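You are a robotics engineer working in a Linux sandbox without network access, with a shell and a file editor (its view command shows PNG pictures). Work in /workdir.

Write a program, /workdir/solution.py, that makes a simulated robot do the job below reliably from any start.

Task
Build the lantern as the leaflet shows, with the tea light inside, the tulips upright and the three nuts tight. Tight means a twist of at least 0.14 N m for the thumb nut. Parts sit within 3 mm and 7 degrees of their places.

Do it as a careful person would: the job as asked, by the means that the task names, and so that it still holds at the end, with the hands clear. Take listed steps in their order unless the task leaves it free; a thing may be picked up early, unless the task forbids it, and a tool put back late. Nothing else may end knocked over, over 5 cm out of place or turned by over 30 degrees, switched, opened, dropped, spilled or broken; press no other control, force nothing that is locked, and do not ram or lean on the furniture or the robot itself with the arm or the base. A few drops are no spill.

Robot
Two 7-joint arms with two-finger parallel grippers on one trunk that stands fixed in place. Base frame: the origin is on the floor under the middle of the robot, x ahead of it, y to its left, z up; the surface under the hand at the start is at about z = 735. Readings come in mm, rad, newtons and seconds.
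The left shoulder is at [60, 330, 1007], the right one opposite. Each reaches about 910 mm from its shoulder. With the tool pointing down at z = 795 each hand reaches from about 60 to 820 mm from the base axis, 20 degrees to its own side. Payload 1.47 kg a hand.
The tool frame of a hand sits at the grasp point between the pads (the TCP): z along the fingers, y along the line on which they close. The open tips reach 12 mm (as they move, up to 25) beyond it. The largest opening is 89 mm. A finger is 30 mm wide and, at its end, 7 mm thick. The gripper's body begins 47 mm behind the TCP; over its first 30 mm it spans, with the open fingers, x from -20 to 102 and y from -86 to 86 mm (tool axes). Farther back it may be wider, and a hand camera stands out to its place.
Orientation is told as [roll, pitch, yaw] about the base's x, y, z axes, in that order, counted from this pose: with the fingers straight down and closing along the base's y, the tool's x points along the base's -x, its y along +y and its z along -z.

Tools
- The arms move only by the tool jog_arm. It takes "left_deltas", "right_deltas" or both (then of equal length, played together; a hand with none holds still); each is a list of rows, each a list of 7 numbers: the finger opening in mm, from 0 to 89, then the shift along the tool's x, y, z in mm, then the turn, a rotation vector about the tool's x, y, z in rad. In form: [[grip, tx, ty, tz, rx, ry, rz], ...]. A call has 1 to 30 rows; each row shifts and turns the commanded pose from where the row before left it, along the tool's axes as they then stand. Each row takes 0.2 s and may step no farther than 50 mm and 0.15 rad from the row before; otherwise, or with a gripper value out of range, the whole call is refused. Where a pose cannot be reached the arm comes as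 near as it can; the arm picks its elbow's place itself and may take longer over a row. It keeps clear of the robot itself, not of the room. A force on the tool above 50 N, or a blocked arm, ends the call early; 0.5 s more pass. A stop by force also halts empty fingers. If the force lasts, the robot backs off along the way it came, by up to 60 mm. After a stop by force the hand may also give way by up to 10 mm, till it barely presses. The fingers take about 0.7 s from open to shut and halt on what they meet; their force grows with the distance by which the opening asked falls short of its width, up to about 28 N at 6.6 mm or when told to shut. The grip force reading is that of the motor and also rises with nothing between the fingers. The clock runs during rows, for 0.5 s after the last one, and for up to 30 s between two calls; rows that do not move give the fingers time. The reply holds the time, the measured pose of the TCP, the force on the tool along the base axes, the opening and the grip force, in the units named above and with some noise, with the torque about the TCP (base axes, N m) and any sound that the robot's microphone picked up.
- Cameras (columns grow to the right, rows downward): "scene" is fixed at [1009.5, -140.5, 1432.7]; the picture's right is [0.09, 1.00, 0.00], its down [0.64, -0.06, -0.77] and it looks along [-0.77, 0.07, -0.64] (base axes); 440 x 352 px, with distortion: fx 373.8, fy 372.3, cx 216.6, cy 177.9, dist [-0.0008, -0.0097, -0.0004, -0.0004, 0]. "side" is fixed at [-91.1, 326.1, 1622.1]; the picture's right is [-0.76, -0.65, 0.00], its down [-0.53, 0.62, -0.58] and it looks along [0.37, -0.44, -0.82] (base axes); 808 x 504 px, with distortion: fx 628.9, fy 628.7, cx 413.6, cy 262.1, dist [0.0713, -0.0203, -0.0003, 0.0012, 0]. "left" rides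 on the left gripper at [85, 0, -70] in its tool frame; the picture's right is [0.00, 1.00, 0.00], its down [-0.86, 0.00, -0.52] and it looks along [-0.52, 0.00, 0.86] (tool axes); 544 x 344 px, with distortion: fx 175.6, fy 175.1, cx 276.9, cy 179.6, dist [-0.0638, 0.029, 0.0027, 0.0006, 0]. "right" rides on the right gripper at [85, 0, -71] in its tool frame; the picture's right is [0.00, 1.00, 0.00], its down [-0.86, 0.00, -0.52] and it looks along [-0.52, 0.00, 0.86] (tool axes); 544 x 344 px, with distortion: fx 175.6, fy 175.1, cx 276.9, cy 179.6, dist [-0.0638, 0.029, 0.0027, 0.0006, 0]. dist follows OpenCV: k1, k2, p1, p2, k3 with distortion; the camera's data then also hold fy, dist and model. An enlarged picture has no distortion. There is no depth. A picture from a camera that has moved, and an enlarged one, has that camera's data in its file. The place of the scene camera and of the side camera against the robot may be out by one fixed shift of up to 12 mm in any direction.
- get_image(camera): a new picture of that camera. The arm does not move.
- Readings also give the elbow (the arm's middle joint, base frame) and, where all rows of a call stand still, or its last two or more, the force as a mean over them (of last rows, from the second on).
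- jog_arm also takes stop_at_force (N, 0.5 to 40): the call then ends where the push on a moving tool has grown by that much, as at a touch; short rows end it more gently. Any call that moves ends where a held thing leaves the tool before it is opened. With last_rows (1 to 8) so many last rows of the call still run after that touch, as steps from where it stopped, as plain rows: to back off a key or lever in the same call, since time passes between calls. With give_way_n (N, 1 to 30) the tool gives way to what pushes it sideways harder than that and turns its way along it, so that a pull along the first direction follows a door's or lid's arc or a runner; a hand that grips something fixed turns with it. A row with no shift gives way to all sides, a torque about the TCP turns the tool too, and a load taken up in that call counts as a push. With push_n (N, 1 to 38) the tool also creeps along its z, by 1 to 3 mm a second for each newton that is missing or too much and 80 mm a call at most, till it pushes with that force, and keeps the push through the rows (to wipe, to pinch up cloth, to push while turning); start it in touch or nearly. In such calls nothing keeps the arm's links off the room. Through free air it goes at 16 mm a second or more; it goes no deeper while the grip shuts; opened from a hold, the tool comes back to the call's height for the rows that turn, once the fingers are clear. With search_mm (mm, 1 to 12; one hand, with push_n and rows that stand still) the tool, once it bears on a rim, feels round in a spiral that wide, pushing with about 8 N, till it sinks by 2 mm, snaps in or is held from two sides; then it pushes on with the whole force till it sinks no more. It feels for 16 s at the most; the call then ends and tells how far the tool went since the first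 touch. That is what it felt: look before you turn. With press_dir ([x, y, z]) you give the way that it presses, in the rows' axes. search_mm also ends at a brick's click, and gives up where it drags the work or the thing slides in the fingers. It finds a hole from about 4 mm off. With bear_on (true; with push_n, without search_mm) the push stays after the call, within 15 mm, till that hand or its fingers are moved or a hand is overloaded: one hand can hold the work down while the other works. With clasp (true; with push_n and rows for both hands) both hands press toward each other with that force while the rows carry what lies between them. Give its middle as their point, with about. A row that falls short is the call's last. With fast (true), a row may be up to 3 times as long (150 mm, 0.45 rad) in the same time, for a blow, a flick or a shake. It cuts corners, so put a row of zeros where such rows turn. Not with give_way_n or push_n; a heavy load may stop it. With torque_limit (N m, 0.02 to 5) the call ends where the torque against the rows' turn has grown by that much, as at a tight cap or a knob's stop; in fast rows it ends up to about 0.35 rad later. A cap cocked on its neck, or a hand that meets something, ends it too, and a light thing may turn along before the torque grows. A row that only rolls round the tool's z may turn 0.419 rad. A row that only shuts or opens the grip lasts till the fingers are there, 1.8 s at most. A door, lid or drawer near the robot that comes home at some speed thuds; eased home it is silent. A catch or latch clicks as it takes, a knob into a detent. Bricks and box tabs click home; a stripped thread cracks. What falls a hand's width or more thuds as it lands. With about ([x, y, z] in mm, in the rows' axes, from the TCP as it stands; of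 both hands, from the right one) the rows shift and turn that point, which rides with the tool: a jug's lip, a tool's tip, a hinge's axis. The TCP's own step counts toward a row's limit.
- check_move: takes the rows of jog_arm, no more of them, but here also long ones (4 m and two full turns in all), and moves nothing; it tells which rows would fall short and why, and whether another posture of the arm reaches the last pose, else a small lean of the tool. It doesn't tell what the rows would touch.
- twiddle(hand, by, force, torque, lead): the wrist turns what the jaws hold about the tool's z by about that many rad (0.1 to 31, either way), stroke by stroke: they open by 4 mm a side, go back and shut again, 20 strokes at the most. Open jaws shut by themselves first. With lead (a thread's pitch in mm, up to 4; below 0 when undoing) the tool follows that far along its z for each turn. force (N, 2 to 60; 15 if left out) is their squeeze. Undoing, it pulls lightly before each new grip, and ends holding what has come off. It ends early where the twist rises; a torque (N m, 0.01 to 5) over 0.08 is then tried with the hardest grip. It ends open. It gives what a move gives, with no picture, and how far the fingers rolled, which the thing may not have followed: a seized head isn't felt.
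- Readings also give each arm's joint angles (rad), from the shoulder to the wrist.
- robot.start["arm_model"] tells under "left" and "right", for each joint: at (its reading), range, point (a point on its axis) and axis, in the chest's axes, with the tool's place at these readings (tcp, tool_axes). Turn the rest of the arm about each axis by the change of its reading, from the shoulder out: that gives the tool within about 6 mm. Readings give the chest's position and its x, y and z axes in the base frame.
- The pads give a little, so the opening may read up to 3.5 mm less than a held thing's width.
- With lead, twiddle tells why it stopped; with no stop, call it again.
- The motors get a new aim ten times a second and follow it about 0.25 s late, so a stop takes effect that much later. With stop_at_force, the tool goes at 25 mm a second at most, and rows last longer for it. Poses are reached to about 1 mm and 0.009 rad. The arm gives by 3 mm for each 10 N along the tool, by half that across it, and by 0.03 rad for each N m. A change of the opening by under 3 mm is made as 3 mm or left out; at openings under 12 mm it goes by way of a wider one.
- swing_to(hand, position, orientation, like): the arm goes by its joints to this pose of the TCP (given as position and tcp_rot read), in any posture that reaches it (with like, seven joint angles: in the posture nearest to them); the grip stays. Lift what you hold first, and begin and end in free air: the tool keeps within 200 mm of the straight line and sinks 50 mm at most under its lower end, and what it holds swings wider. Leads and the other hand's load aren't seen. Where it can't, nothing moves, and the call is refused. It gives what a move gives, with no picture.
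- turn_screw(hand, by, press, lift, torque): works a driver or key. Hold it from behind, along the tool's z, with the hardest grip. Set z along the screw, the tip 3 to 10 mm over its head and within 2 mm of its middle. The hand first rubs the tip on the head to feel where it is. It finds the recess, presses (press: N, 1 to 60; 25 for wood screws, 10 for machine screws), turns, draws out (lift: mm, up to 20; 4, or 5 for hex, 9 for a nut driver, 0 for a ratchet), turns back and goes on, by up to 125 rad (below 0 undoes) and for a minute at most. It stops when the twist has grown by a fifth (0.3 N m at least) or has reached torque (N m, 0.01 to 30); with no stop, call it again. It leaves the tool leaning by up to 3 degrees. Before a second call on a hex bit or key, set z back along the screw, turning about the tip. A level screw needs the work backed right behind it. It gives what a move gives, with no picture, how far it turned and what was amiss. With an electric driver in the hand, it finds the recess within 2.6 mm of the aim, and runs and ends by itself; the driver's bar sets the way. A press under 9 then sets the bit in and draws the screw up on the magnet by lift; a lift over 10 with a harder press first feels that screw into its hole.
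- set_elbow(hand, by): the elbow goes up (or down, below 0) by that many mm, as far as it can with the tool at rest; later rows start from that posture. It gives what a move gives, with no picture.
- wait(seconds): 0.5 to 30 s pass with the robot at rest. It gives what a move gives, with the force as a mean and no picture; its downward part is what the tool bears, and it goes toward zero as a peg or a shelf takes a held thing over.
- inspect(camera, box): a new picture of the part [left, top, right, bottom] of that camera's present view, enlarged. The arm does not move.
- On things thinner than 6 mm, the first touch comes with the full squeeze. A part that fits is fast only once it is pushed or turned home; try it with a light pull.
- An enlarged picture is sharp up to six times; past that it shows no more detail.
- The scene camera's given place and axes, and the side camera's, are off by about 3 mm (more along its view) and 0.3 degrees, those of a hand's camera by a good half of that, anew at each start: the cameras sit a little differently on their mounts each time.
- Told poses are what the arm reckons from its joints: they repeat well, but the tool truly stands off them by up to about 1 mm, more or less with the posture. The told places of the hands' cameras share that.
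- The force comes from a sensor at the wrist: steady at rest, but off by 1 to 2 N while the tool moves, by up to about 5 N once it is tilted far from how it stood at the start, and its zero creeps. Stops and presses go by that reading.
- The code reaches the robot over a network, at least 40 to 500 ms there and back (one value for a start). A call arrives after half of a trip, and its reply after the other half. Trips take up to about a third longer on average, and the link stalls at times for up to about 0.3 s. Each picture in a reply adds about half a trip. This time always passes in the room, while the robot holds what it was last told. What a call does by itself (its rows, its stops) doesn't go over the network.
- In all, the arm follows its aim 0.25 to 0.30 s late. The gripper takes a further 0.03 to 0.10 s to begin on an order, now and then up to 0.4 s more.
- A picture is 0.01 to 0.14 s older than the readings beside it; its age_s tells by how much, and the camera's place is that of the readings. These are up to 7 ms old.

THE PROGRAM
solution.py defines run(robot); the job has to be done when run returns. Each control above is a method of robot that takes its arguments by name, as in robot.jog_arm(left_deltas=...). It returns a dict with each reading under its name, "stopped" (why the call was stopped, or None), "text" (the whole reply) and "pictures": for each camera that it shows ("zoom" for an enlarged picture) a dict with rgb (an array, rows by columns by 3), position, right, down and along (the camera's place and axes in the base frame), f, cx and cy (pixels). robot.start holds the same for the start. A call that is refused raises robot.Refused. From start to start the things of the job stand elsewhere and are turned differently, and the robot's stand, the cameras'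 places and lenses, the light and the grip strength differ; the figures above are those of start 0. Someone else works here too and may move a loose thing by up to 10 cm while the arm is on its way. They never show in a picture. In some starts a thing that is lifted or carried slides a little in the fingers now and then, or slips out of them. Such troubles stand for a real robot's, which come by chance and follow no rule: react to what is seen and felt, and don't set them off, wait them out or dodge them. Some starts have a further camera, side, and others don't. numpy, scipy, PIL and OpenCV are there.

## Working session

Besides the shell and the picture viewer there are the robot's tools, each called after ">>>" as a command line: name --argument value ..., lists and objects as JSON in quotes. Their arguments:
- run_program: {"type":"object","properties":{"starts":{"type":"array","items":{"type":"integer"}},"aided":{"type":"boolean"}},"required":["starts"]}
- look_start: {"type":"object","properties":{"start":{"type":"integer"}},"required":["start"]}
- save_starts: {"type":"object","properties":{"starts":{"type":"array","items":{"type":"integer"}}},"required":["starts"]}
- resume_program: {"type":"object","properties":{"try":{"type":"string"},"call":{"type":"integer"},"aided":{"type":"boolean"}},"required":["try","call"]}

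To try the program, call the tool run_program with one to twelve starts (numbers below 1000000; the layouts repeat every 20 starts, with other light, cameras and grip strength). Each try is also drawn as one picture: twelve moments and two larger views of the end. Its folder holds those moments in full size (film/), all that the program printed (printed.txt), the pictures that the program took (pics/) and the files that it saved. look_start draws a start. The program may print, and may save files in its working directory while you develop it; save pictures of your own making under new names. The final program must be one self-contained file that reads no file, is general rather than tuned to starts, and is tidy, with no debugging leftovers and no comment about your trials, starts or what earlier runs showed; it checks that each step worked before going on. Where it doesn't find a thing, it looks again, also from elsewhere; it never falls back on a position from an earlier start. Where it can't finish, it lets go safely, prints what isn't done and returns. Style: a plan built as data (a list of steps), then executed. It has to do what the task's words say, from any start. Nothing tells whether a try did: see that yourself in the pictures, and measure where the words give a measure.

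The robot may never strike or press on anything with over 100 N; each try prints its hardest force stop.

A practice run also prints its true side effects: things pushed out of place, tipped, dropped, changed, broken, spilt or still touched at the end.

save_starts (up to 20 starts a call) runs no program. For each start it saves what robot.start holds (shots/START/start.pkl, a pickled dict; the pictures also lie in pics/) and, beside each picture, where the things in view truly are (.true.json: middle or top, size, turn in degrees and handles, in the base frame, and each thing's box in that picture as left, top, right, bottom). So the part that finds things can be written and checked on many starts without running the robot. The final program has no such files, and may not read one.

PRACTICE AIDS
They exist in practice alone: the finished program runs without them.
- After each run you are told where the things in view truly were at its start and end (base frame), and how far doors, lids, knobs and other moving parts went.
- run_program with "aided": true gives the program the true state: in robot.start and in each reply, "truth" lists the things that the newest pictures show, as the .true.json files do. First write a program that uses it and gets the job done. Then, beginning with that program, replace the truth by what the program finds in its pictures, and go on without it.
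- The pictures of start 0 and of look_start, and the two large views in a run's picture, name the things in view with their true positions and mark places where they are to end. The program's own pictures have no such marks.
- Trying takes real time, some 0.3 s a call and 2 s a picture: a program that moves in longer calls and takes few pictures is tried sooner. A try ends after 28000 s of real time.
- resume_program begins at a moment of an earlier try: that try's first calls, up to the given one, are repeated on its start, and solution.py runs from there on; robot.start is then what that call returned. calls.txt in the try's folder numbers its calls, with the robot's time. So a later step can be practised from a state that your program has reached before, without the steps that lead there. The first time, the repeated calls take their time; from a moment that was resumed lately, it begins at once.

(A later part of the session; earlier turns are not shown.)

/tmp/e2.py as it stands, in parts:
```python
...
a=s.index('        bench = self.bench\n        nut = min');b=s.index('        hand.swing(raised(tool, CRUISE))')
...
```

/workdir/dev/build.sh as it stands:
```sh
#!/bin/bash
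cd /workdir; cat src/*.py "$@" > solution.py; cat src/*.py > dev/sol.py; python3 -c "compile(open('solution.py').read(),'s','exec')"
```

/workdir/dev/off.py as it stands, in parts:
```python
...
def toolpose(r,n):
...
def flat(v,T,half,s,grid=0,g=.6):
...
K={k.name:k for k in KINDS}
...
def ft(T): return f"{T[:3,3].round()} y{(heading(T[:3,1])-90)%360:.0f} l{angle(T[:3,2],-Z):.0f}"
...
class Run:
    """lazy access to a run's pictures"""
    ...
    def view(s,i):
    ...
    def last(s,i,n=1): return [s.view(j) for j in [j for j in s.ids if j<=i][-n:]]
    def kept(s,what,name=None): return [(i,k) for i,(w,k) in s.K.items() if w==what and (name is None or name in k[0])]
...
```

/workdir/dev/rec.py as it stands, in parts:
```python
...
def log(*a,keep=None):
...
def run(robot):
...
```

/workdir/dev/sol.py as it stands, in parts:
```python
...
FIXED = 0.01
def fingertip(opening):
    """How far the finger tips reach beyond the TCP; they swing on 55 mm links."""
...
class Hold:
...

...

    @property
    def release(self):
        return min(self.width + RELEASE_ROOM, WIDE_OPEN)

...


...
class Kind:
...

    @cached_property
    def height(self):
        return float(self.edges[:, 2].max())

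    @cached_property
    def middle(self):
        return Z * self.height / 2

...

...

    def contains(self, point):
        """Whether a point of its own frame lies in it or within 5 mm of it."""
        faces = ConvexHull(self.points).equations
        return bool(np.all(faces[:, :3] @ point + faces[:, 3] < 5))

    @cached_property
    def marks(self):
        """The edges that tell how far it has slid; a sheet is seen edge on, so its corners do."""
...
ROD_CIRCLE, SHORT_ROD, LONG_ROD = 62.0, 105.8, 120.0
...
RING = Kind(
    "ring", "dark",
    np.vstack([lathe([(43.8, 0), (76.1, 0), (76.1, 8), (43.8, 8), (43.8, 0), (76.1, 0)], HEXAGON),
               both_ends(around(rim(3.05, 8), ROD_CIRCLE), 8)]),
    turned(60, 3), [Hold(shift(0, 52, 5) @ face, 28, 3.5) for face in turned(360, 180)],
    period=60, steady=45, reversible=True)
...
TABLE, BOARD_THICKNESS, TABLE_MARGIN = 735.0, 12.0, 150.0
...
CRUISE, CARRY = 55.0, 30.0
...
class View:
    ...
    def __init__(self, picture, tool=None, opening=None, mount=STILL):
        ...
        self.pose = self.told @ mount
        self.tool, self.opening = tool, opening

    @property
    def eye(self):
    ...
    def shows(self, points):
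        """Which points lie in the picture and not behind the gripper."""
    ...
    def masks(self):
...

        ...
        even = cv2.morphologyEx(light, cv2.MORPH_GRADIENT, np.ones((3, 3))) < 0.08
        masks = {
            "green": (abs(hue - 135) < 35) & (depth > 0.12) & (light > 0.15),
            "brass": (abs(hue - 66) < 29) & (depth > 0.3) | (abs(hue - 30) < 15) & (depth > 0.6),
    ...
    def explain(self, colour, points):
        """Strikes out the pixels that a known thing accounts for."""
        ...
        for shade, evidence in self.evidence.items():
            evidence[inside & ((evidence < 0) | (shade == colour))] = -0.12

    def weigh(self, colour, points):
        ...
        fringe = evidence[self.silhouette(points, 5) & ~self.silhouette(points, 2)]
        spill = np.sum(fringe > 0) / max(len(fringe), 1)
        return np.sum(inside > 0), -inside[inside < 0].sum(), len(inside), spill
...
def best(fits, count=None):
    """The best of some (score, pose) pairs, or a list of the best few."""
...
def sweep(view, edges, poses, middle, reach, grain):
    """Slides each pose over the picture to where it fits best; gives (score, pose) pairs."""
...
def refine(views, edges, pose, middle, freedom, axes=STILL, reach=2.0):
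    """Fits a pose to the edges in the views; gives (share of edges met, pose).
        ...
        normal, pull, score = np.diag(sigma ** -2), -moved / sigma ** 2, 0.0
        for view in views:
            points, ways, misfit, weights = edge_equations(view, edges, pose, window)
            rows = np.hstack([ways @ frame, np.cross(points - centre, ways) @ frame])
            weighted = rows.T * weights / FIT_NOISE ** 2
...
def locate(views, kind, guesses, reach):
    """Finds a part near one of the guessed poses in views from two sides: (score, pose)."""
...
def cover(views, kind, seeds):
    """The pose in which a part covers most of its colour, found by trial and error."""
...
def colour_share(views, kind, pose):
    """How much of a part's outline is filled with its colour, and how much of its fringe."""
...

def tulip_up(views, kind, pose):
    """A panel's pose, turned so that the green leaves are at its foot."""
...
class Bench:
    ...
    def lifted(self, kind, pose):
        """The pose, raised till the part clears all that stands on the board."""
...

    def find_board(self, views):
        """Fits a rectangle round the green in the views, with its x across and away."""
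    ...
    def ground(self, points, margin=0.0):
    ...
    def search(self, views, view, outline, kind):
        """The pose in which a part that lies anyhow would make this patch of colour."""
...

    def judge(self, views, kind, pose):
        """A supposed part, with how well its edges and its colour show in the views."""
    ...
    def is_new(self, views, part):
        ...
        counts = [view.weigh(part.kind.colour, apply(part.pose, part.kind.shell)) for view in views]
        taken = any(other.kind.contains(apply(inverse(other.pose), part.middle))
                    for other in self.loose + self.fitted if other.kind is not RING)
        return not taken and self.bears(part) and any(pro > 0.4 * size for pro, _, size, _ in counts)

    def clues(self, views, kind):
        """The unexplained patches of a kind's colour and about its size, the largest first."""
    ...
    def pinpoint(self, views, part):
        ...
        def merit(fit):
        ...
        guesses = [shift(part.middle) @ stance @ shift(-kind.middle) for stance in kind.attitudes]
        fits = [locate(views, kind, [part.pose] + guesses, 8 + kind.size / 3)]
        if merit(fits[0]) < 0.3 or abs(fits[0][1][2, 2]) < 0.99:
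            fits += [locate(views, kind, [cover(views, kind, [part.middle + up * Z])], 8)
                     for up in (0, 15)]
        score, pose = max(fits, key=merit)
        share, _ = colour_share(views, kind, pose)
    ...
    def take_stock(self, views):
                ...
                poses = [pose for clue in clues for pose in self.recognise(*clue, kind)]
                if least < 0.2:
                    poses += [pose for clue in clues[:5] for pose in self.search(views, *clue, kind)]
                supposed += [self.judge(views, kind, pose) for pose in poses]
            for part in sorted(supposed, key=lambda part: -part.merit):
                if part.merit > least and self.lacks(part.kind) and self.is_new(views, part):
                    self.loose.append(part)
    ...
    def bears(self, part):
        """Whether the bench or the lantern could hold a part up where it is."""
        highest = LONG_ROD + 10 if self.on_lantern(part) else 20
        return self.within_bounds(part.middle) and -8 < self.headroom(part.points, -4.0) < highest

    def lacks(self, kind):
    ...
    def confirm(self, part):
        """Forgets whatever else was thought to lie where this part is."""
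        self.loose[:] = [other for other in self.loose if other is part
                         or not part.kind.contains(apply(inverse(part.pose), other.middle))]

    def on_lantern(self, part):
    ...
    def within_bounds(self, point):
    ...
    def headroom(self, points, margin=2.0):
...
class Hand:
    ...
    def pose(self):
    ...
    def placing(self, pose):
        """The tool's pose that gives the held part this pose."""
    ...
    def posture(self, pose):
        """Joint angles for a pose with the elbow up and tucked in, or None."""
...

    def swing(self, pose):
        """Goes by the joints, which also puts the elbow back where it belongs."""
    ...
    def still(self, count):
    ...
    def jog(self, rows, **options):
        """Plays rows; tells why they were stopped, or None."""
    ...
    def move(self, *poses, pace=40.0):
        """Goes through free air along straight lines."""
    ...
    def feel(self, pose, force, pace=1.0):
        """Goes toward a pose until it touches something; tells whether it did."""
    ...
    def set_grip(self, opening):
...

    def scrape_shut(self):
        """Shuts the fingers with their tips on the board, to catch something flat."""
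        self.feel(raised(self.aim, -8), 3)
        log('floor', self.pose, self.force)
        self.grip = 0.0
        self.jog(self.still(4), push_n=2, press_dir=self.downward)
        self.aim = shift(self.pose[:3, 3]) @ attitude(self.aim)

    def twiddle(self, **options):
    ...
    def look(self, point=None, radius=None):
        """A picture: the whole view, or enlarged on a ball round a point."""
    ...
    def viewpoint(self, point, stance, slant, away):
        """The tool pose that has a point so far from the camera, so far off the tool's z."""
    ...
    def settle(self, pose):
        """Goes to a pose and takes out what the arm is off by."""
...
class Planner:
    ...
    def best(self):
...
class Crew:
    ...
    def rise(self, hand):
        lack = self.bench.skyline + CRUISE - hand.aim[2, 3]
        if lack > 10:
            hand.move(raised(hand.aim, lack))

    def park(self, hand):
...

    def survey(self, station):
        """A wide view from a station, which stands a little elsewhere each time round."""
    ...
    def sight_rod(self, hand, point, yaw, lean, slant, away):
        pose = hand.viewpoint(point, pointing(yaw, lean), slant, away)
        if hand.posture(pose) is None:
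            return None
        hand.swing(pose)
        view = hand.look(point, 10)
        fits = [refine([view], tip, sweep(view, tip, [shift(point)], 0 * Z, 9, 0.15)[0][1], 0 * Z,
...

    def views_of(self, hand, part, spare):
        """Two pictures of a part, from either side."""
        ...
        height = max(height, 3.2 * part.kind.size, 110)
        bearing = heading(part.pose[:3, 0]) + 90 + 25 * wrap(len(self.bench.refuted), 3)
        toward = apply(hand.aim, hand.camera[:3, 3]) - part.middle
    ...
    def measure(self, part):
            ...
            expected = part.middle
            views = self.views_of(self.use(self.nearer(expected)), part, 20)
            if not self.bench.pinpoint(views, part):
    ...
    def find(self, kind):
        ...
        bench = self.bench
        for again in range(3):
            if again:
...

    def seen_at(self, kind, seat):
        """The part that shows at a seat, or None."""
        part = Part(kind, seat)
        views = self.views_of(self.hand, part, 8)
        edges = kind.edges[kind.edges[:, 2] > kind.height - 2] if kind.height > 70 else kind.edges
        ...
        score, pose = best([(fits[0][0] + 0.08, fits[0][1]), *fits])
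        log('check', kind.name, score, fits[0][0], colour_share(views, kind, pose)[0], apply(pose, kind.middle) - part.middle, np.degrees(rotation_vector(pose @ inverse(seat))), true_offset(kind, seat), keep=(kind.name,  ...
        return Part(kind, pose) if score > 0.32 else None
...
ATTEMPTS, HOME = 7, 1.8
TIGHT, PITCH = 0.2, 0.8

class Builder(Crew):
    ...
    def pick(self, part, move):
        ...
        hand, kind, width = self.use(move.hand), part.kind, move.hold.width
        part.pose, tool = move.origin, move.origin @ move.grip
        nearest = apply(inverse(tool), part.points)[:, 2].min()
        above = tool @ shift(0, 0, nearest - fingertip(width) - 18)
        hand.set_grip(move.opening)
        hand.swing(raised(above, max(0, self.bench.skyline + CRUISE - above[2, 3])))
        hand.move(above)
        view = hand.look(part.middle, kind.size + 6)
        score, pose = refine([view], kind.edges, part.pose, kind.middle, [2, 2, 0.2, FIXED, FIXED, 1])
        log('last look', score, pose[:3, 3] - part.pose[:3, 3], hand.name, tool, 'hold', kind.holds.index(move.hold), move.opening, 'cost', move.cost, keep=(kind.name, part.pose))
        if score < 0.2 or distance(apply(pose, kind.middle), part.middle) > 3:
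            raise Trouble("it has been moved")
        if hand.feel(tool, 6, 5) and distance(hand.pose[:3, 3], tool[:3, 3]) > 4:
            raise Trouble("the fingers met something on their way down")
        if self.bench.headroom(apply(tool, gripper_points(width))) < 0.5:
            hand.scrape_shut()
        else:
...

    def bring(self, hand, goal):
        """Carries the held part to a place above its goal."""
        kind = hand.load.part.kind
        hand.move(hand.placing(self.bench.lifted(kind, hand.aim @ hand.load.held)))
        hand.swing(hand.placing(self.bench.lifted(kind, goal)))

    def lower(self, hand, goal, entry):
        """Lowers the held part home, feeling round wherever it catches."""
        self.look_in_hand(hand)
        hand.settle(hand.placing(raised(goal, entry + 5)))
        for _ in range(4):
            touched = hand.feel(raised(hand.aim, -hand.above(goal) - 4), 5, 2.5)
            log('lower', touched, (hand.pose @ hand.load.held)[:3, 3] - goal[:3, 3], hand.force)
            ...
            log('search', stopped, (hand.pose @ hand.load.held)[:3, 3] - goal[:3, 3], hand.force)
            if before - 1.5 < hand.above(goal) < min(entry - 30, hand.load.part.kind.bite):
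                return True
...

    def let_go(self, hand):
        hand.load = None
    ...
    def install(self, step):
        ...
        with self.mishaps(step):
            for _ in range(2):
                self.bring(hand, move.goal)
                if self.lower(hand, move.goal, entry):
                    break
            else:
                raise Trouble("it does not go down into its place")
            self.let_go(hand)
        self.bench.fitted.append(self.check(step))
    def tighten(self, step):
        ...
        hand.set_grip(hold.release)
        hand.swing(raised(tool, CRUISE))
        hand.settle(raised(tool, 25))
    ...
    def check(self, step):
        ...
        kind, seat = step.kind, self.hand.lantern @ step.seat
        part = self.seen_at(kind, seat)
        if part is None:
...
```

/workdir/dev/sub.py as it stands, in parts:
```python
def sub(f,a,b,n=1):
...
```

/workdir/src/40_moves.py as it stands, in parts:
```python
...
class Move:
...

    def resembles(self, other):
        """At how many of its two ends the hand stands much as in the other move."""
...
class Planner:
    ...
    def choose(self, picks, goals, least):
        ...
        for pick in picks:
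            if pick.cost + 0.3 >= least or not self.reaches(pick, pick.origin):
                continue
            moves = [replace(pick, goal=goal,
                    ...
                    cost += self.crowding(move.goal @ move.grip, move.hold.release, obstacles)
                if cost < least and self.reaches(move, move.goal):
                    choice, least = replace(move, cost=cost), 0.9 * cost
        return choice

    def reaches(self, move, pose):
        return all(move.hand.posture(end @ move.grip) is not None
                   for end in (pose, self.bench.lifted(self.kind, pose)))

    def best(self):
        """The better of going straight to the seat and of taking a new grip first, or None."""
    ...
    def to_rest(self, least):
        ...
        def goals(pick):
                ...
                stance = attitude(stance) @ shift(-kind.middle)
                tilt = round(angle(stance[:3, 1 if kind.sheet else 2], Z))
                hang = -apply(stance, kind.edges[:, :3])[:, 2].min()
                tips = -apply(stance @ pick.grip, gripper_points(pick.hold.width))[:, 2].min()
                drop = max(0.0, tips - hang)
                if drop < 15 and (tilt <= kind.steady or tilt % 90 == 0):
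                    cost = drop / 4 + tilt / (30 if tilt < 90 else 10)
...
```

View /tmp/a.png

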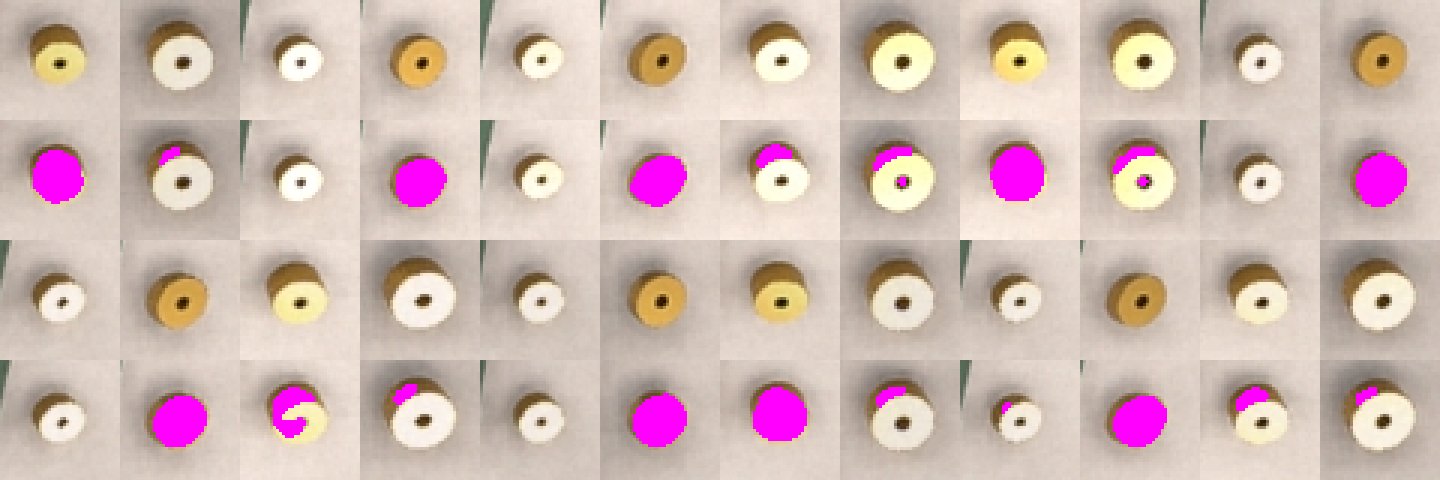

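```bash
cd /workdir; cat dev/sub.py; cat > /tmp/e.py <<'E'
from sub import sub
sub('20_vision','''        self.tool, self.opening = tool, opening
''','''        self.tool, self.opening = tool, opening
        self.evidence = {}
''')
sub('20_vision','''        masks = {
            "green"''','''        spot = np.ones([int(26 * self.focal[0] / (self.eye[2] - TABLE))] * 2)
        masks = {
            "glint": (depth < 0.3) & (cv2.morphologyEx(light, cv2.MORPH_TOPHAT, spot) > 0.06)
            & (light > 0.7),
            "green"''')
sub('20_vision','''    @cached_property
    def evidence(self):
        """Per colour and pixel: 1 for a new part's being there, down to -1 against it."""
        against = -0.4 - 0.6 * self.masks["green"]
        return {colour: np.pad(np.float32(np.where(mask, 1, against))[1:-1, 1:-1], 1)
                for colour, mask in self.masks.items()}
''','''    def gather_evidence(self):
        """Per colour and pixel: up to 1 for a new part's being there, down to -1 against it."""
        masks = self.masks
        signs = {"brass": np.maximum(masks["brass"], masks["glint"] / 2), "blue": masks["blue"],
                 "white": masks["white"] / 2, "dark": masks["dark"]}
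        for colour, sign in signs.items():
            evidence = np.where(sign > 0, sign, -0.4 - 0.6 * masks["green"])
            self.evidence[colour] = np.pad(np.float32(evidence)[1:-1, 1:-1], 1)
''')
sub('20_vision','(evidence < 0) | (shade == colour)','(evidence < 1) | (shade == colour)')
sub('20_vision','spill = np.sum(fringe > 0) / max(len(fringe), 1)','spill = fringe.clip(0).sum() / max(len(fringe), 1)')
sub('25_bench','''        for view in views:
            view.explain("dark"''','''        for view in views:
            view.gather_evidence()
            view.explain("dark"''')
sub('25_bench','''    def judge(self''','''    def scan(self, view, kind):
        """The places where the edges of an upright, round part show best, whatever its colour."""
        steps = [np.arange(-half - TABLE_MARGIN, half + TABLE_MARGIN, 30) for half in self.half]
        spots = filter(self.within_bounds, apply(self.board, list(product(*steps, [0]))))
        poses = [shift(spot[:2], self.ground(spot)) for spot in spots if view.shows(spot)]
        fits = sweep(view, kind.edges, poses, kind.middle, 20, 1.0) if poses else []
        whole = [(score, pose) for score, pose in fits if view.shows(apply(pose, kind.body)).all()]
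        return [pose for _, pose in best(whole, 10)]

    def judge(self''')
sub('25_bench','''                if least < 0.2:
                    poses += [pose for clue in clues[:5] for pose in self.search(views, *clue, kind)]
''','''                if least < 0.2:
                    poses += [pose for clue in clues[:5] for pose in self.search(views, *clue, kind)]
                elif not kind.period:
                    poses += [pose for view in views for pose in self.scan(view, kind)]
''')
sub('25_bench','''        taken = any(other.kind.contains(apply(inverse(other.pose), part.middle))
                    for other in self.loose + self.fitted if other.kind is not RING)
        return not taken and self.bears(part) and any(pro > 0.4 * size for pro, _, size, _ in counts)
''','''        return (self.bears(part) and not any(other.contains(part.middle) for other in self.loose)
                and any(pro > 0.4 * size for pro, _, size, _ in counts))
''')
sub('25_bench','''        """Whether the bench or the lantern could hold a part up where it is."""
        highest = LONG_ROD + 10 if self.on_lantern(part) else 20
        return self.within_bounds(part.middle) and -8 < self.headroom(part.points, -4.0) < highest
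''','''        """Whether a loose part could rest where it is, on the bench or on the lantern."""
        highest = LONG_ROD + 10 if self.on_lantern(part) else 20
        return (self.within_bounds(part.middle) and -8 < self.headroom(part.points, -4.0) < highest
                and not any(other.contains(part.middle) for other in self.fitted))
''')
sub('25_bench','''        self.loose[:] = [other for other in self.loose if other is part
                         or not part.kind.contains(apply(inverse(part.pose), other.middle))]
''','''        self.loose[:] = [other for other in self.loose
                         if other is part or not part.contains(other.middle)]
''')
sub('10_parts' if 0 else '15_kinds','''    def contains(self, point):
        """Whether a point of its own frame lies in it or within 5 mm of it."""
        faces = ConvexHull(self.points).equations
        return bool(np.all(faces[:, :3] @ point + faces[:, 3] < 5))

''','')
sub('15_kinds','''    @property
    def likes(self):''','''    def contains(self, point):
        """Whether a point lies in it or within 5 mm of it; the ring holds nothing."""
        faces = ConvexHull(self.points).equations
        return self.kind is not RING and bool(np.all(faces[:, :3] @ point + faces[:, 3] < 5))

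    @property
    def likes(self):''')
sub('25_bench','''        fits = [locate(views, kind, [part.pose] + guesses, 8 + kind.size / 3)]
        if merit(fits[0]) < 0.3 or abs(fits[0][1][2, 2]) < 0.99:
            fits += [locate(views, kind, [cover(views, kind, [part.middle + up * Z])], 8)
                     for up in (0, 15)]
''','''        reach = 8 + kind.size / 3
        fits = [locate(views, kind, [pose for pose in guesses if pose[2, 2] > 0.999], reach)]
        if merit(fits[0]) < 0.3 or fits[0][1][2, 2] < 0.99 or not part.upright:
            fits.append(locate(views, kind, [part.pose] + guesses, reach))
            fits += [locate(views, kind, [cover(views, kind, [part.middle + up * Z])], 8)
                     for up in (0, 15)]
''')
sub('45_crew',' colour_share(views, kind, pose)[0],','')
E
dev/py /tmp/e.py; dev/build.sh dev/rec.py; timeout 550 dev/py dev/stock.py 015_start5 015_start8 015_start2 015_start5:14
```

```text
def sub(f,a,b,n=1):
    s=open(f).read(); assert a in s,(f,a); open(f,'w').write(s.replace(a,b) if n==0 else s.replace(a,b,n))
015_start5 116 cup on the pedestal 5 views 57 s ro80 ri67 ye44 cu39 ye37 po35 po31 ye31 po29 po29 po29 po25 bl25 bl35 bl32 
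  extra ['nut 0.67 [ 460. -306.  752.] 1', 'nut 0.32 [ 396. -382.  740.] 1', 'nut 0.22 [ 506. -381.  741.] 179', 'tea light 0.09 [361. 126. 761.] 148'] 
  missed {('tea light', (391.0, 86.0, 757.0), 0)}
  rejected ['roo 0.22 [ 566. -287.  774.]', 'nut 0.21 [ 555. -284.  772.]', 'nut 0.21 [ 555. -284.  772.]', 'nut 0.17 [ 558. -291.  757.]']
015_start8 116 cup on the pedestal 5 views 61 s ri69 cu48 ye44 ye43 po32 po31 po30 po27 po27 ro27 po26 ye42 bl36 bl34 bl28 
  extra ['nut 0.33 [ 366. -317.  744.] 91', 'nut 0.30 [ 420. -336.  740.] 1', 'nut 0.35 [ 265. -148.  745.] 48', 'tea light 0.14 [254. 235. 754.] 61'] 
  missed {('tea light', (298.0, 146.0, 757.0), 0)}
  rejected ['nut 0.30 [ 519. -331.  770.]', 'nut 0.27 [425. 334. 806.]', 'nut 0.22 [419. 368. 757.]', 'nut 0.18 [425. 340. 810.]']
015_start2 140 cup on the pedestal 5 views 31 s ri66 ro62 te60 ye41 ye40 cu34 ye33 po29 po29 po29 po28 bl27 po27 po27 bl33 bl22 
  extra ['nut 0.64 [ 312. -206.  752.] 1', 'nut 0.54 [ 260. -287.  752.] 1', 'nut 0.48 [ 234. -219.  752.] 1']
  rejected ['roo 0.26 [ 313. -427.  770.]', 'roo 0.25 [ 313. -427.  772.]', 'nut 0.17 [278. 129. 755.]', 'nut 0.15 [369. 237. 758.]']
015_start5 1447 nut 1 on its rod 8 views 39 s ro81 
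  extra ['nut 0.66 [ 460. -306.  752.] 1', 'nut 0.23 [ 506. -381.  740.] 1', 'nut 0.08 [559.  22. 798.] 86']
  rejected ['roo 0.23 [ 565. -285.  775.]', 'nut 0.03 [531.  85. 741.]', 'nut 0.03 [531.  85. 741.]', 'nut 0.03 [542.  16. 759.]']Traceback (most recent call last):
  File "/tmp/e.py", line 2, in <module>
    sub('20_vision','''        self.tool, self.opening = tool, opening
    ~~~^^^^^^^^^^^^^^^^^^^^^^^^^^^^^^^^^^^^^^^^^^^^^^^^^^^^^^^^^^^^^^^
    ''','''        self.tool, self.opening = tool, opening
    ^^^^^^^^^^^^^^^^^^^^^^^^^^^^^^^^^^^^^^^^^^^^^^^^^^^^^^
            self.evidence = {}
            ^^^^^^^^^^^^^^^^^^
    ''')
    ^^^^
  File "/workdir/dev/sub.py", line 2, in sub
    s=open(f).read(); assert a in s,(f,a); open(f,'w').write(s.replace(a,b) if n==0 else s.replace(a,b,n))
      ~~~~^^^
FileNotFoundError: [Errno 2] No such file or directory: '20_vision'
```

```bash
cd /workdir; cat > dev/sub.py <<'E'
import os
def sub(f,a,b,n=1):
    if not os.path.exists(f): f=f'/workdir/src/{f}.py'
    s=open(f).read()
    if a not in s: print('!!! NOT FOUND',f,a[:90]); return
    open(f,'w').write(s.replace(a,b) if n==0 else s.replace(a,b,n))
E
python3 - <<'E'
import json,glob
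for s in range(20):
    T={}
    for f in glob.glob(f'/workdir/shots/{s}/pics/*.true.json'):
        d=json.load(open(f)); d=d if isinstance(d,list) else d.get('things',d)
        for t in d: T.setdefault(t['name'],t)
    print(s,*[f"{n[:9]} {[int(x) for x in T[n].get('centre',[0])]} t{T[n].get('tilt')}" if n in T else n+' -' for n in('tea light','candle cup','lantern roof','top ring')],sep=' | ')
E
```

```text
0 | tea light [303, -31, 757] t0 | candle cu [221, -188, 752] t32 | lantern r [450, -404, 772] t0 | top ring [459, -259, 751] t0
1 | tea light [302, 166, 757] t0 | candle cu [234, -27, 753] t0 | lantern r [405, -237, 772] t0 | top ring [430, -97, 751] t0
2 | tea light [392, -126, 757] t0 | candle cu [216, -36, 750] t25 | lantern r [308, -436, 766] t11 | top ring [469, -269, 751] t0
3 | tea light [270, -91, 757] t0 | candle cu [309, -196, 753] t0 | lantern r [376, -409, 772] t0 | top ring [430, -247, 751] t0
4 | tea light [401, 83, 757] t0 | candle cu [430, -102, 753] t0 | lantern r [600, -343, 772] t0 | top ring [604, -130, 751] t0
5 | tea light [391, 86, 757] t0 | candle cu [378, -61, 753] t0 | lantern r [555, -287, 772] t0 | top ring [580, -147, 751] t0
6 | tea light [337, 60, 757] t0 | candle cu [269, 116, 751] t28 | lantern r [461, -385, 767] t11 | top ring [480, -147, 751] t0
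7 | tea light [406, -31, 757] t0 | candle cu [370, -156, 751] t30 | lantern r [555, -337, 772] t0 | top ring [580, -197, 751] t0
8 | tea light [298, 146, 757] t0 | candle cu [290, -60, 753] t0 | lantern r [521, -314, 770] t18 | top ring [480, -97, 751] t0
9 | tea light [290, -51, 757] t0 | candle cu [280, -152, 753] t0 | lantern r [308, -417, 769] t16 | top ring [393, -186, 751] t0
10 | tea light [405, -21, 757] t0 | candle cu [401, -204, 753] t0 | lantern r [455, -477, 767] t13 | top ring [600, -240, 751] t0
11 | tea light [393, 1, 757] t0 | candle cu [380, -102, 753] t0 | lantern r [544, -328, 772] t0 | top ring [530, -147, 751] t0
12 | tea light [246, 62, 757] t0 | candle cu [218, -21, 750] t27 | lantern r [405, -237, 772] t0 | top ring [430, -97, 751] t0
13 | tea light [294, -19, 757] t0 | candle cu [367, -143, 753] t0 | lantern r [496, -418, 769] t16 | top ring [476, -214, 751] t0
14 | tea light [398, 69, 757] t0 | candle cu [327, 73, 753] t0 | lantern r [581, -262, 772] t0 | top ring [530, -97, 751] t0
15 | tea light [345, -29, 757] t0 | candle cu [303, -193, 753] t0 | lantern r [463, -416, 772] t0 | top ring [480, -247, 751] t0
16 | tea light [345, -30, 757] t0 | candle cu [380, -152, 753] t0 | lantern r [522, -428, 767] t12 | top ring [530, -197, 751] t0
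17 | tea light [381, 127, 757] t0 | candle cu [326, 36, 753] t0 | lantern r [351, -317, 769] t16 | top ring [539, -179, 751] t0
18 | tea light [318, -133, 757] t0 | candle cu [219, -17, 751] t29 | lantern r [405, -337, 772] t0 | top ring [430, -197, 751] t0
19 | tea light [374, -47, 757] t0 | candle cu [363, -204, 753] t0 | lantern r [538, -397, 772] t0 | top ring [558, -224, 751] t0
```

```bash
cd /workdir; grep -c gather_evidence src/*.py; ls /tmp/e.py && sed -i 's|"white": masks\["white"\] / 2|"white": masks["white"]|' /tmp/e.py; if ! grep -q gather_evidence src/20_vision.py; then dev/py /tmp/e.py; fi; dev/build.sh dev/rec.py; timeout 550 dev/py dev/stock.py 015_start5 015_start8 015_start2 015_start5:14
```

```text
src/00_head.py:0
src/10_parts.py:0
src/15_kinds.py:0
src/20_vision.py:0
src/25_bench.py:0
src/30_hand.py:0
src/40_moves.py:0
src/45_crew.py:0
src/50_build.py:0
src/60_plan.py:0
/tmp/e.py
015_start5 116 cup on the pedestal 5 views 82 s ro80 ri67 ye44 cu42 ye37 po35 te32 po31 ye31 po29 po28 po28 po25 bl25 bl35 bl32 
  extra ['nut 0.67 [ 460. -306.  752.] 1', 'nut 0.46 [ 506. -382.  740.] 1', 'nut 0.36 [ 396. -382.  740.] 1']
  rejected ['roo 0.22 [ 566. -287.  774.]', 'cup 0.22 [374. -60. 742.]', 'cup 0.21 [373. -62. 740.]', 'cup 0.21 [373. -62. 740.]']
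015_start8 116 cup on the pedestal 5 views 101 s ri69 cu48 ye44 ye43 te37 po32 po31 po30 po27 ro27 po27 po26 ye38 bl36 bl34 bl28 
  extra ['nut 0.49 [ 420. -336.  740.] 1', 'nut 0.33 [ 366. -317.  744.] 91', 'nut 0.23 [ 263. -148.  746.] 62']
  rejected ['nut 0.30 [ 519. -331.  770.]', 'nut 0.27 [232. 300. 726.]', 'nut 0.22 [419. 368. 757.]', 'nut 0.18 [331. 185. 888.]']
015_start2 140 cup on the pedestal 5 views 75 s ri66 ro62 te60 ye41 ye40 cu34 ye33 po29 po29 po29 po28 bl27 po27 po27 bl29 bl21 
  extra ['nut 0.64 [ 312. -206.  752.] 1', 'nut 0.63 [ 260. -287.  752.] 1', 'nut 0.57 [ 234. -219.  752.] 1']
  rejected ['roo 0.26 [ 313. -427.  770.]', 'roo 0.25 [ 313. -427.  772.]', 'nut 0.19 [ 223. -216.  740.]', 'nut 0.19 [ 223. -216.  740.]']
015_start5 1447 nut 1 on its rod 8 views 28 s ro81 
  extra ['nut 0.66 [ 460. -306.  752.] 1', 'nut 0.48 [ 506. -381.  740.] 1', 'nut 0.25 [ 396. -382.  740.] 179']
  rejected ['roo 0.23 [ 565. -285.  775.]', 'nut 0.13 [ 549. -284.  755.]', 'nut 0.09 [ 557. -290.  749.]', 'nut 0.08 [559.  22. 798.]']
```

```bash
cd /workdir; cat > /tmp/a.py <<'E'
from off import *
rng=np.random.default_rng(0)
for run in('015_start2','015_start5','015_start8'):
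    R=Run(run)
    for i,(name,pose) in R.kept('last look'):
        k=K[name];v=R.last(i)[0];v.gather_evidence();out=[]
        def f(p):
            s,q=refine([v],k.edges,p,k.middle,[2,2,.2,FIXED,FIXED,1]);return s,colour_share([v],k,q)[0],distance(apply(q,k.middle),apply(p,k.middle))
        a=f(pose);o=np.array([f(shift(d*direction(h))@pose) for d in(12,25,50) for h in range(0,360,45)])
        print(run[-1],i,name[:6],f't{angle(pose[:3,2],Z):.0f}',np.array(a),'moved: max score',o[:,0].reshape(3,-1).max(1),'share',o[:,1].reshape(3,-1).max(1))
E
timeout 300 dev/py /tmp/a.py | awk 'NR%1==0' | grep -v "post t0" | head -50; timeout 300 dev/py /tmp/a.py | grep "post t0" | head -6
```

```text
2 151 cup t23 [0.19 0.98 0.21] moved: max score [0.11 0.04 0.11] share [0.85 0.61 0.05]
2 189 cup t24 [0.21 0.96 0.47] moved: max score [0.14 0.08 0.13] share [0.9  0.75 0.47]
2 221 tea li t0 [0.8  0.93 0.7 ] moved: max score [0.17 0.06 0.09] share [0.63 0.33 0.  ]
2 560 blue p t0 [0.22 0.   0.44] moved: max score [0.32 0.37 0.35] share [0.   0.   0.02]
2 592 blue p t0 [0.35 0.   0.38] moved: max score [0.36 0.38 0.32] share [0. 0. 0.]
2 656 blue p t81 [0.41 0.95 1.04] moved: max score [0.21 0.18 0.2 ] share [0.88 0.72 0.41]
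2 679 blue p t90 [0.7  1.   0.89] moved: max score [0.2  0.25 0.29] share [0.83 0.71 0.55]
2 900 blue p t98 [0.62 1.   0.71] moved: max score [0.22 0.18 0.34] share [0.83 0.66 0.39]
5 127 cup t179 [0.31 1.   1.49] moved: max score [0.12 0.13 0.11] share [0.87 0.7  0.31]
5 151 cup t89 [0.29 1.   0.55] moved: max score [0.14 0.1  0.04] share [0.68 0.37 0.  ]
5 179 cup t180 [0.45 0.99 0.37] moved: max score [0.09 0.06 0.08] share [0.81 0.63 0.25]
5 207 cup t0 [0.62 1.   0.77] moved: max score [0.09 0.06 0.09] share [0.78 0.59 0.17]
5 285 tea li t5 [0.19 0.   0.52] moved: max score [0.16 0.09 0.13] share [0. 0. 0.]
5 334 tea li t0 [0.72 0.95 0.4 ] moved: max score [0.15 0.07 0.12] share [0.97 0.95 1.  ]
5 720 blue p t0 [0.3  0.   0.26] moved: max score [0.3  0.39 0.3 ] share [0.   0.   0.02]
5 752 blue p t0 [0.23 0.06 0.51] moved: max score [0.2  0.32 0.4 ] share [0.06 0.06 0.09]
5 813 blue p t0 [0.24 0.   0.81] moved: max score [0.23 0.18 0.45] share [0. 0. 0.]
5 845 blue p t90 [0.56 0.96 0.56] moved: max score [0.55 0.5  0.37] share [0.96 0.9  0.75]
5 898 blue p t90 [0.54 0.88 0.97] moved: max score [0.41 0.41 0.28] share [0.97 0.92 0.75]
5 957 blue p t90 [0.61 0.98 0.24] moved: max score [0.55 0.53 0.41] share [0.96 0.9  0.78]
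5 1007 blue p t90 [0.62 0.98 0.6 ] moved: max score [0.58 0.54 0.42] share [0.96 0.89 0.79]
5 1057 blue p t90 [0.5  0.93 0.22] moved: max score [0.42 0.44 0.35] share [0.97 0.92 0.75]
5 1085 blue p t90 [0.71 1.   0.79] moved: max score [0.38 0.47 0.31] share [0.91 0.76 0.63]
5 1120 yellow t0 [0.2  0.94 1.13] moved: max score [0.18 0.25 0.33] share [0.87 0.78 0.75]
5 1167 yellow t0 [0.37 0.72 1.01] moved: max score [0.44 0.44 0.58] share [0.76 0.76 0.69]
5 1199 yellow t0 [0.2  0.92 0.47] moved: max score [0.19 0.34 0.3 ] share [0.95 0.93 0.9 ]
5 1231 yellow t0 [0.39 0.89 1.35] moved: max score [0.34 0.23 0.28] share [0.9  0.89 0.84]
5 1295 yellow t106 [0.91 0.97 0.45] moved: max score [0.23 0.18 0.19] share [0.84 0.73 0.56]
5 1318 yellow t90 [0.78 1.   1.53] moved: max score [0.62 0.56 0.39] share [0.91 0.78 0.68]
5 1349 ring t0 [0.81 0.99 0.36] moved: max score [0.22 0.13 0.07] share [0.95 0.9  0.81]
8 127 cup t0 [0.57 0.99 0.24] moved: max score [0.08 0.06 0.1 ] share [0.83 0.62 0.17]
8 198 tea li t0 [0.9  0.95 0.38] moved: max score [0.16 0.06 0.16] share [0.88 0.9  0.99]
8 533 post t86 [0.53 0.96 0.54] moved: max score [0.32 0.25 0.22] share [0.73 0.49 0.41]
8 587 blue p t0 [0.28 0.03 1.6 ] moved: max score [0.21 0.38 0.47] share [0.03 0.03 0.04]
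8 619 blue p t0 [0.35 0.   0.62] moved: max score [0.26 0.18 0.43] share [0. 0. 0.]
8 689 blue p t0 [0.3  0.   1.56] moved: max score [0.27 0.23 0.39] share [0. 0. 0.]
2 255 post t0 [0.68 0.95 0.47] moved: max score [0.13 0.19 0.27] share [0.79 0.69 0.58]
2 287 post t0 [0.68 0.95 0.44] moved: max score [0.14 0.15 0.26] share [0.79 0.69 0.55]
2 340 post t0 [0.73 0.95 0.31] moved: max score [0.15 0.12 0.1 ] share [0.85 0.79 0.69]
2 373 post t0 [0.65 0.96 0.37] moved: max score [0.14 0.11 0.1 ] share [0.8  0.71 0.57]
2 410 post t0 [0.67 0.95 0.71] moved: max score [0.18 0.11 0.17] share [0.76 0.67 0.52]
2 445 post t0 [0.77 0.94 0.32] moved: max score [0.18 0.11 0.15] share [0.78 0.65 0.52]
```

```bash
cd /workdir; cat > /tmp/a.py <<'E'
from off import *
for run in('015_start2','015_start5','015_start8'):
    R=Run(run);n=0;seen=set()
    for i,(c,kw,r) in enumerate(R.L):
        if isinstance(r,str):
            h=kw.get('hand');last=next(x[2] for x in R.L[i::-1] if isinstance(x[2],dict) and 'left_position' in x[2])
            T=shift(kw['position'])@twist(Rotation.from_euler('xyz',kw['orientation']).as_rotvec())@FINGERS_DOWN
            key=(h,tuple(np.round(T[:3,3]/80)))
            n+=1
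            if key in seen: continue
            seen.add(key)
            o='left' if h=='right' else 'right'
            print(run[-1],i,h,ft(toolpose(last,h)),'->',ft(T),r[:40],'| q',np.array(last[h+'_joint angles']).round(1),np.array(kw['like']).round(1),np.array(last[o+'_position']).round())
    print(run,n,'refusals of',sum(x[0]=='swing_to' for x in R.L))
E
timeout 300 dev/py /tmp/a.py
```

```text
2 23 left [ 411. -150.  913.] y90 l30 -> [ 365. -234.  928.] y180 l0 it found no way there; nothing moved | q [ 0.9  0.3 -0.   2.   0.7  0.5 -1.2] [ 1.1  0.6 -0.   1.3  0.   1.2  1.1] [ 380. -374. 1127.]
015_start2 1 refusals of 222
5 903 left [356. 303. 922.] y179 l30 -> [417. -42. 912.] y120 l60 it found no way there; nothing moved | q [ 0.8 -0.1 -0.7  2.3 -0.   1.5  0.1] [ 0.5  0.2  0.   2.6 -0.6 -0.8  0.2] [ 380. -339. 1126.]
015_start5 1 refusals of 519
015_start8 0 refusals of 399
```

```bash
cd /workdir; for r in runs/014_start{0,1,4,7,10,17} runs/015_start{2,5,8}; do echo $r $(grep -c " lower " $r/out.txt) $(grep -c " search " $r/out.txt); done; grep -h -B3 -A1 " search " runs/015_start{2,5,8}/out.txt | grep -v "^--" | sed 's/stopped in row . (.* hand): //; s/; the commanded pose is now the measured one//' | cut -c1-130 | grep "lower\|search" | head -40
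```

```text
runs/014_start0 18 6
runs/014_start1 16 3
runs/014_start4 19 2
runs/014_start7 21 2
runs/014_start10 19 3
runs/014_start17 27 8
runs/015_start2 11 1
runs/015_start5 17 2
runs/015_start8 12 2
690 lower True [0.1 0.4 31.7] [-0.8 0.0 -0.3]
693 search it sank and bears again, or is held from two sides [-1.5 0.5 -17.9] [-0.8 0.9 -0.2]
694 lower False [-1.1 0.3 -4.0] [-0.7 -0.4 -1.3]
695 lower True [1.2 0.2 51.6] [4.9 -1.5 -2.0]
698 search None [-1.8 0.2 -0.6] [0.6 -1.5 5.4]
699 lower True [-1.7 0.3 -0.6] [1.1 -1.5 1.0]
1096 lower True [0.1 0.1 31.9] [-0.1 1.0 1.3]
1099 search it sank and bears again, or is held from two sides [-1.5 2.7 -9.6] [-0.6 0.3 1.7]
1100 lower False [-0.4 2.9 -3.4] [-0.2 0.8 0.1]
243 lower True [-0.1 0.4 89.0] [0.3 0.3 -1.2]
246 search None [0.7 -0.0 9.6] [-0.1 0.3 -1.5]
247 lower True [0.7 -0.2 0.0] [-0.2 0.3 0.0]
376 lower True [-0.1 0.4 101.2] [0.1 0.2 -1.4]
379 search None [0.9 -0.7 23.3] [0.0 0.0 -1.3]
380 lower True [0.4 -0.7 -0.2] [0.2 0.5 -0.1]
```

```bash
cd /workdir; cat > /tmp/e2.py <<'E'
from sub import sub
# approach poses in the planner
sub('40_moves','''    def resembles(self''','''    def approach(self, bench, kind):
        """The tool's poses on its way in: aloft, just short of the part, and round it."""
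        nearest = apply(inverse(self.grip), kind.points)[:, 2].min()
        tool = self.origin @ self.grip
        near = tool @ shift(0, 0, nearest - fingertip(self.hold.width) - 18)
        return bench.aloft(near), near, tool

    def resembles(self''')
sub('40_moves','''            if pick.cost + 0.3 >= least or not self.reaches(pick, pick.origin):
''','''            way_in = pick.approach(self.bench, self.kind)
            if pick.cost + 0.3 >= least or not pick.hand.reaches(*way_in):
''')
sub('40_moves','''                if cost < least and self.reaches(move, move.goal):
''','''                over = self.bench.lifted(self.kind, move.goal)
                if cost < least and move.hand.reaches(over @ move.grip, move.goal @ move.grip):
''')
sub('40_moves','''    def reaches(self, move, pose):
        return all(move.hand.posture(end @ move.grip) is not None
                   for end in (pose, self.bench.lifted(self.kind, pose)))

''','')
sub('40_moves','''                tilt = round(angle(stance[:3, 1 if kind.sheet else 2], Z))
''','''                up = stance[:3, 1] * np.sign(stance[2, 1]) if kind.sheet else stance[:3, 2]
                tilt = round(angle(up, Z))
''')
sub('40_moves','(tilt <= kind.steady or tilt % 90 == 0)','(tilt <= kind.steady or tilt % 90 == 0 and not kind.sheet)')
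sub('25_bench','''    def find_board(self''','''    def aloft(self, tool):
        """The tool's pose, raised till the empty fingers clear all that stands on the board."""
        return raised(tool, max(0, self.skyline + CRUISE - tool[2, 3]))

    def find_board(self''')
sub('30_hand','''    def swing(self, pose):''','''    def reaches(self, *poses):
        return all(self.posture(pose) is not None for pose in poses)

    def swing(self, pose):''')
sub('30_hand','''    def scrape_shut(self):
        """Shuts the fingers with their tips on the board, to catch something flat."""
        self.feel(raised(self.aim, -8), 3)
        log('floor', self.pose, self.force)
        self.grip = 0.0
        self.jog(self.still(4), push_n=2, press_dir=self.downward)
        self.aim = shift(self.pose[:3, 3]) @ attitude(self.aim)
''','''    def scrape_shut(self, width):
        """Shuts the fingers so that their tips graze the board at this width."""
        stance = attitude(self.aim)
        self.feel(raised(self.aim, -10), 3, 0.7)
        log('floor', self.pose, self.force)
        growth = (fingertip(self.opening) - fingertip(width)) * stance[2, 2]
        self.move(shift(self.pose[:3, 3] + (growth - 0.8) * Z) @ stance)
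        self.set_grip(width - 8)
''')
sub('45_crew','''        lack = self.bench.skyline + CRUISE - hand.aim[2, 3]
        if lack > 10:
            hand.move(raised(hand.aim, lack))
''','''        if hand.aim[2, 3] < self.bench.skyline + CRUISE - 10:
            hand.move(self.bench.aloft(hand.aim))
''')
sub('45_crew','''    def survey(self''','''    def travel(self, hand, pose):
        """Swings to a pose, by way of the parking place if there is no direct way."""
        try:
            hand.swing(pose)
        except OutOfReach:
            self.park(hand)
            hand.swing(pose)

    def survey(self''')
sub('45_crew','''        pose = hand.viewpoint(point, pointing(yaw, lean), slant, away)
        if hand.posture(pose) is None:
            return None
        hand.swing(pose)
''','''        try:
            hand.swing(hand.viewpoint(point, pointing(yaw, lean), slant, away))
        except OutOfReach:
            return None
''')
sub('45_crew','def views_of(self, hand, part, spare):','def views_of(self, hand, part, spare, retry):')
sub('45_crew','25 * wrap(len(self.bench.refuted), 3)','25 * wrap(retry, 3)')
sub('45_crew','part, 20)','part, 20, self.surveys - 1)')
sub('45_crew','for again in range(3):','for again in (False, True):')
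sub('45_crew','def seen_at(self, kind, seat):','def seen_at(self, kind, seat, retry):')
sub('45_crew','self.views_of(self.hand, part, 8)','self.views_of(self.hand, part, 8, retry)')
sub('50_build','part = self.seen_at(kind, seat)','part = self.seen_at(kind, seat, 0) or self.seen_at(kind, seat, 1)')
sub('50_build','''        part.pose, tool = move.origin, move.origin @ move.grip
        nearest = apply(inverse(tool), part.points)[:, 2].min()
        above = tool @ shift(0, 0, nearest - fingertip(width) - 18)
        hand.set_grip(move.opening)
        hand.swing(raised(above, max(0, self.bench.skyline + CRUISE - above[2, 3])))
        hand.move(above)
        view = hand.look(part.middle, kind.size + 6)
        score, pose = refine([view], kind.edges, part.pose, kind.middle, [2, 2, 0.2, FIXED, FIXED, 1])
        log('last look', score, pose[:3, 3] - part.pose[:3, 3], hand.name, tool, 'hold', kind.holds.index(move.hold), move.opening, 'cost', move.cost, keep=(kind.name, part.pose))
        if score < 0.2 or distance(apply(pose, kind.middle), part.middle) > 3:
            raise Trouble("it has been moved")
''','''        part.pose = move.origin
        aloft, near, tool = move.approach(self.bench, kind)
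        hand.set_grip(move.opening)
        self.travel(hand, aloft)
        hand.move(near)
        log('pick', hand.name, tool, 'hold', kind.holds.index(move.hold), move.opening, 'cost', move.cost, 'to', move.goal @ move.grip)
        edge_on = width < 3
        if not edge_on and not lies_there(hand.look(part.middle, kind.size + 6), part):
            raise Trouble("it has been moved")
''')
sub('50_build','hand.scrape_shut()','hand.scrape_shut(width)')
sub('20_vision','''def tulip_up(''','''def lies_there(view, part):
    """Whether a part still shows where it was measured."""
    kind = part.kind
    view.gather_evidence()
    score, pose = refine([view], kind.edges, part.pose, kind.middle, [2, 2, 0.5, 1, 1, 1])
    share, _ = colour_share([view], kind, pose)
    log('last look', score, share, apply(pose, kind.middle) - part.middle, keep=(kind.name, part.pose))
    return score * share ** 2 > 0.11 and distance(apply(pose, kind.middle), part.middle) < 3.5


def tulip_up(''')
sub('50_build','hand.swing(hand.placing(self.bench.lifted(kind, goal)))','self.travel(hand, hand.placing(self.bench.lifted(kind, goal)))')
sub('50_build','hand.swing(raised(tool, CRUISE))','self.travel(hand, raised(tool, CRUISE))')
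sub('50_build','''        self.look_in_hand(hand)
        hand.settle(hand.placing(raised(goal, entry + 5)))
        for _ in range(4):
''','''        kind, hold = hand.load.part.kind, hand.load.hold
        self.look_in_hand(hand)
        hand.settle(hand.placing(raised(goal, entry + 5)))
        if kind.sheet and hold is not kind.holds[0]:
            return self.ease_in(hand, goal)
        for _ in range(3):
''')
sub('50_build','min(entry - 30, hand.load.part.kind.bite)','min(entry - 30, kind.bite)')
sub('50_build','''    def let_go(self''','''    def ease_in(self, hand, goal):
        """Lowers a sheet that would swivel in the fingers if it were pressed."""
        caught = hand.feel(raised(hand.aim, -9), 3, 0.5)
        log('ease', caught, (hand.pose @ hand.load.held)[:3, 3] - goal[:3, 3], hand.force)
        if not caught:
            hand.feel(raised(hand.aim, -hand.above(goal) - 4), 5, 2.5)
            self.look_in_hand(hand)
        return not caught and distance((hand.pose @ hand.load.held)[:3, 3], goal[:3, 3]) < 12

    def let_go(self''')
sub('50_build','''            for _ in range(2):
                self.bring(hand, move.goal)
                if self.lower(hand, move.goal, entry):
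                    break
''','''            self.bring(hand, move.goal)
            for nudge in NUDGES:
                if self.lower(hand, move.goal @ shift(nudge, 0), entry):
                    break
                self.lift(hand)
''')
sub('50_build','''    def bring(self, hand, goal):
        """Carries the held part to a place above its goal."""
        kind = hand.load.part.kind
        hand.move(hand.placing(self.bench.lifted(kind, hand.aim @ hand.load.held)))
        self.travel(hand, hand.placing(self.bench.lifted(kind, goal)))
''','''    def lift(self, hand):
        hand.move(hand.placing(self.bench.lifted(hand.load.part.kind, hand.aim @ hand.load.held)))

    def bring(self, hand, goal):
        """Carries the held part to a place above its goal."""
        self.lift(hand)
        self.travel(hand, hand.placing(self.bench.lifted(hand.load.part.kind, goal)))
''')
sub('50_build','TIGHT, PITCH = 0.2, 0.8','''NUDGES = [(0, 0), (1, 0), (-1, 0), (0, 1.5), (0, -1.5), (2, 0), (-2, 0), *product((1, -1), (1.5, -1.5))]
TIGHT, PITCH = 0.2, 0.8''')
E
if ! grep -q "def approach" src/40_moves.py; then dev/py /tmp/e2.py; fi; dev/build.sh dev/rec.py; cat dev/plan.py | head -40; cat dev/zone.py | head -30
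```

```text
from meas import *
def fm(m): return 'None' if m is None else f"{m.hand.name[0]} c{m.cost:.1f} w{m.hold.width:.0f}/{m.opening:.0f} z{m.hold.frame[2,3]:.0f} {ft(m.origin@m.grip)} -> {ft(m.goal@m.grip)} t{angle(m.goal[:3,2],Z):.0f}"
def stepof(title): return next(s for s in PLAN if s.title.startswith(title))
if __name__=='__main__':
  for run in sys.argv[1:]:
    R=Run(run);tt=titles(R);seen=set()
    for i,(name,p0,p1) in R.kept('measure'):
        k=K[name]
        if tt(i) in seen: continue
        seen.add(tt(i));B=R.builder(tt(i));b=B.bench;part=b.settled(Part(k,p1@k.flip if p1[2,2]<-.5 else p1));b.loose=[p for p in b.loose if distance(p.middle,part.middle)>k.size and p.merit>.3]+[part]
        t0=time.time();P=Planner(b,B.hands,part,[]);m=P.to_seat(stepof(tt(i)).seat);d=bool(m);m=m or P.to_rest()
        if not d or m.cost>4 or m.hold is not k.holds[0]: print(run[4:],tt(i)[:14],'direct' if d else 'rest',fm(m),round(time.time()-t0,1),flush=True)
from plan import *
class Fake(Exception): pass
def eyes_ok(B,part):
    h=B.nearer(part.middle);got=[]
    def swing(pose):
        if h.posture(pose) is None: raise OutOfReach('x')
        h.aim=pose
    h.swing=swing;h.look=lambda p,r:apply(h.aim,h.camera[:3,3])
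    try: a,b=B.views_of(h,part,20);return f'{h.name[0]}{angle(a-part.middle,b-part.middle):.0f}'
    except OutOfReach: return 'NOVIEW'
def attempt(B,part,step,depth=3):
    b=B.bench;b.loose.append(part);t0=time.time();out=eyes_ok(B,part);tried=[]
    for k in range(depth):
        P=Planner(b,B.hands,part,step.seat,tried);m=P.best()
        if m and m.fitting: out+=' DIRECT '+fm(m);break
        out+=' rest '+fm(m)
        if not m: break
        tried.append(m);g=m.goal;kd=part.kind;up=g[:3,1 if kd.sheet else 2]
        if angle(up,Z)<=kd.steady+1: g=about(apply(g,kd.middle),align(up,Z))@g
        part.pose=raised(g,-b.headroom(apply(g,kd.edges[:,:3])))
        if part.upright and not kd.sheet: break
    b.loose.remove(part);return out+f' {time.time()-t0:.0f}s'
def lay(b,k,xy,st):
    p=shift(*xy,0)@st@shift(-k.middle);return Part(k,raised(p,-b.headroom(apply(p,k.edges[:,:3]),0)))
```

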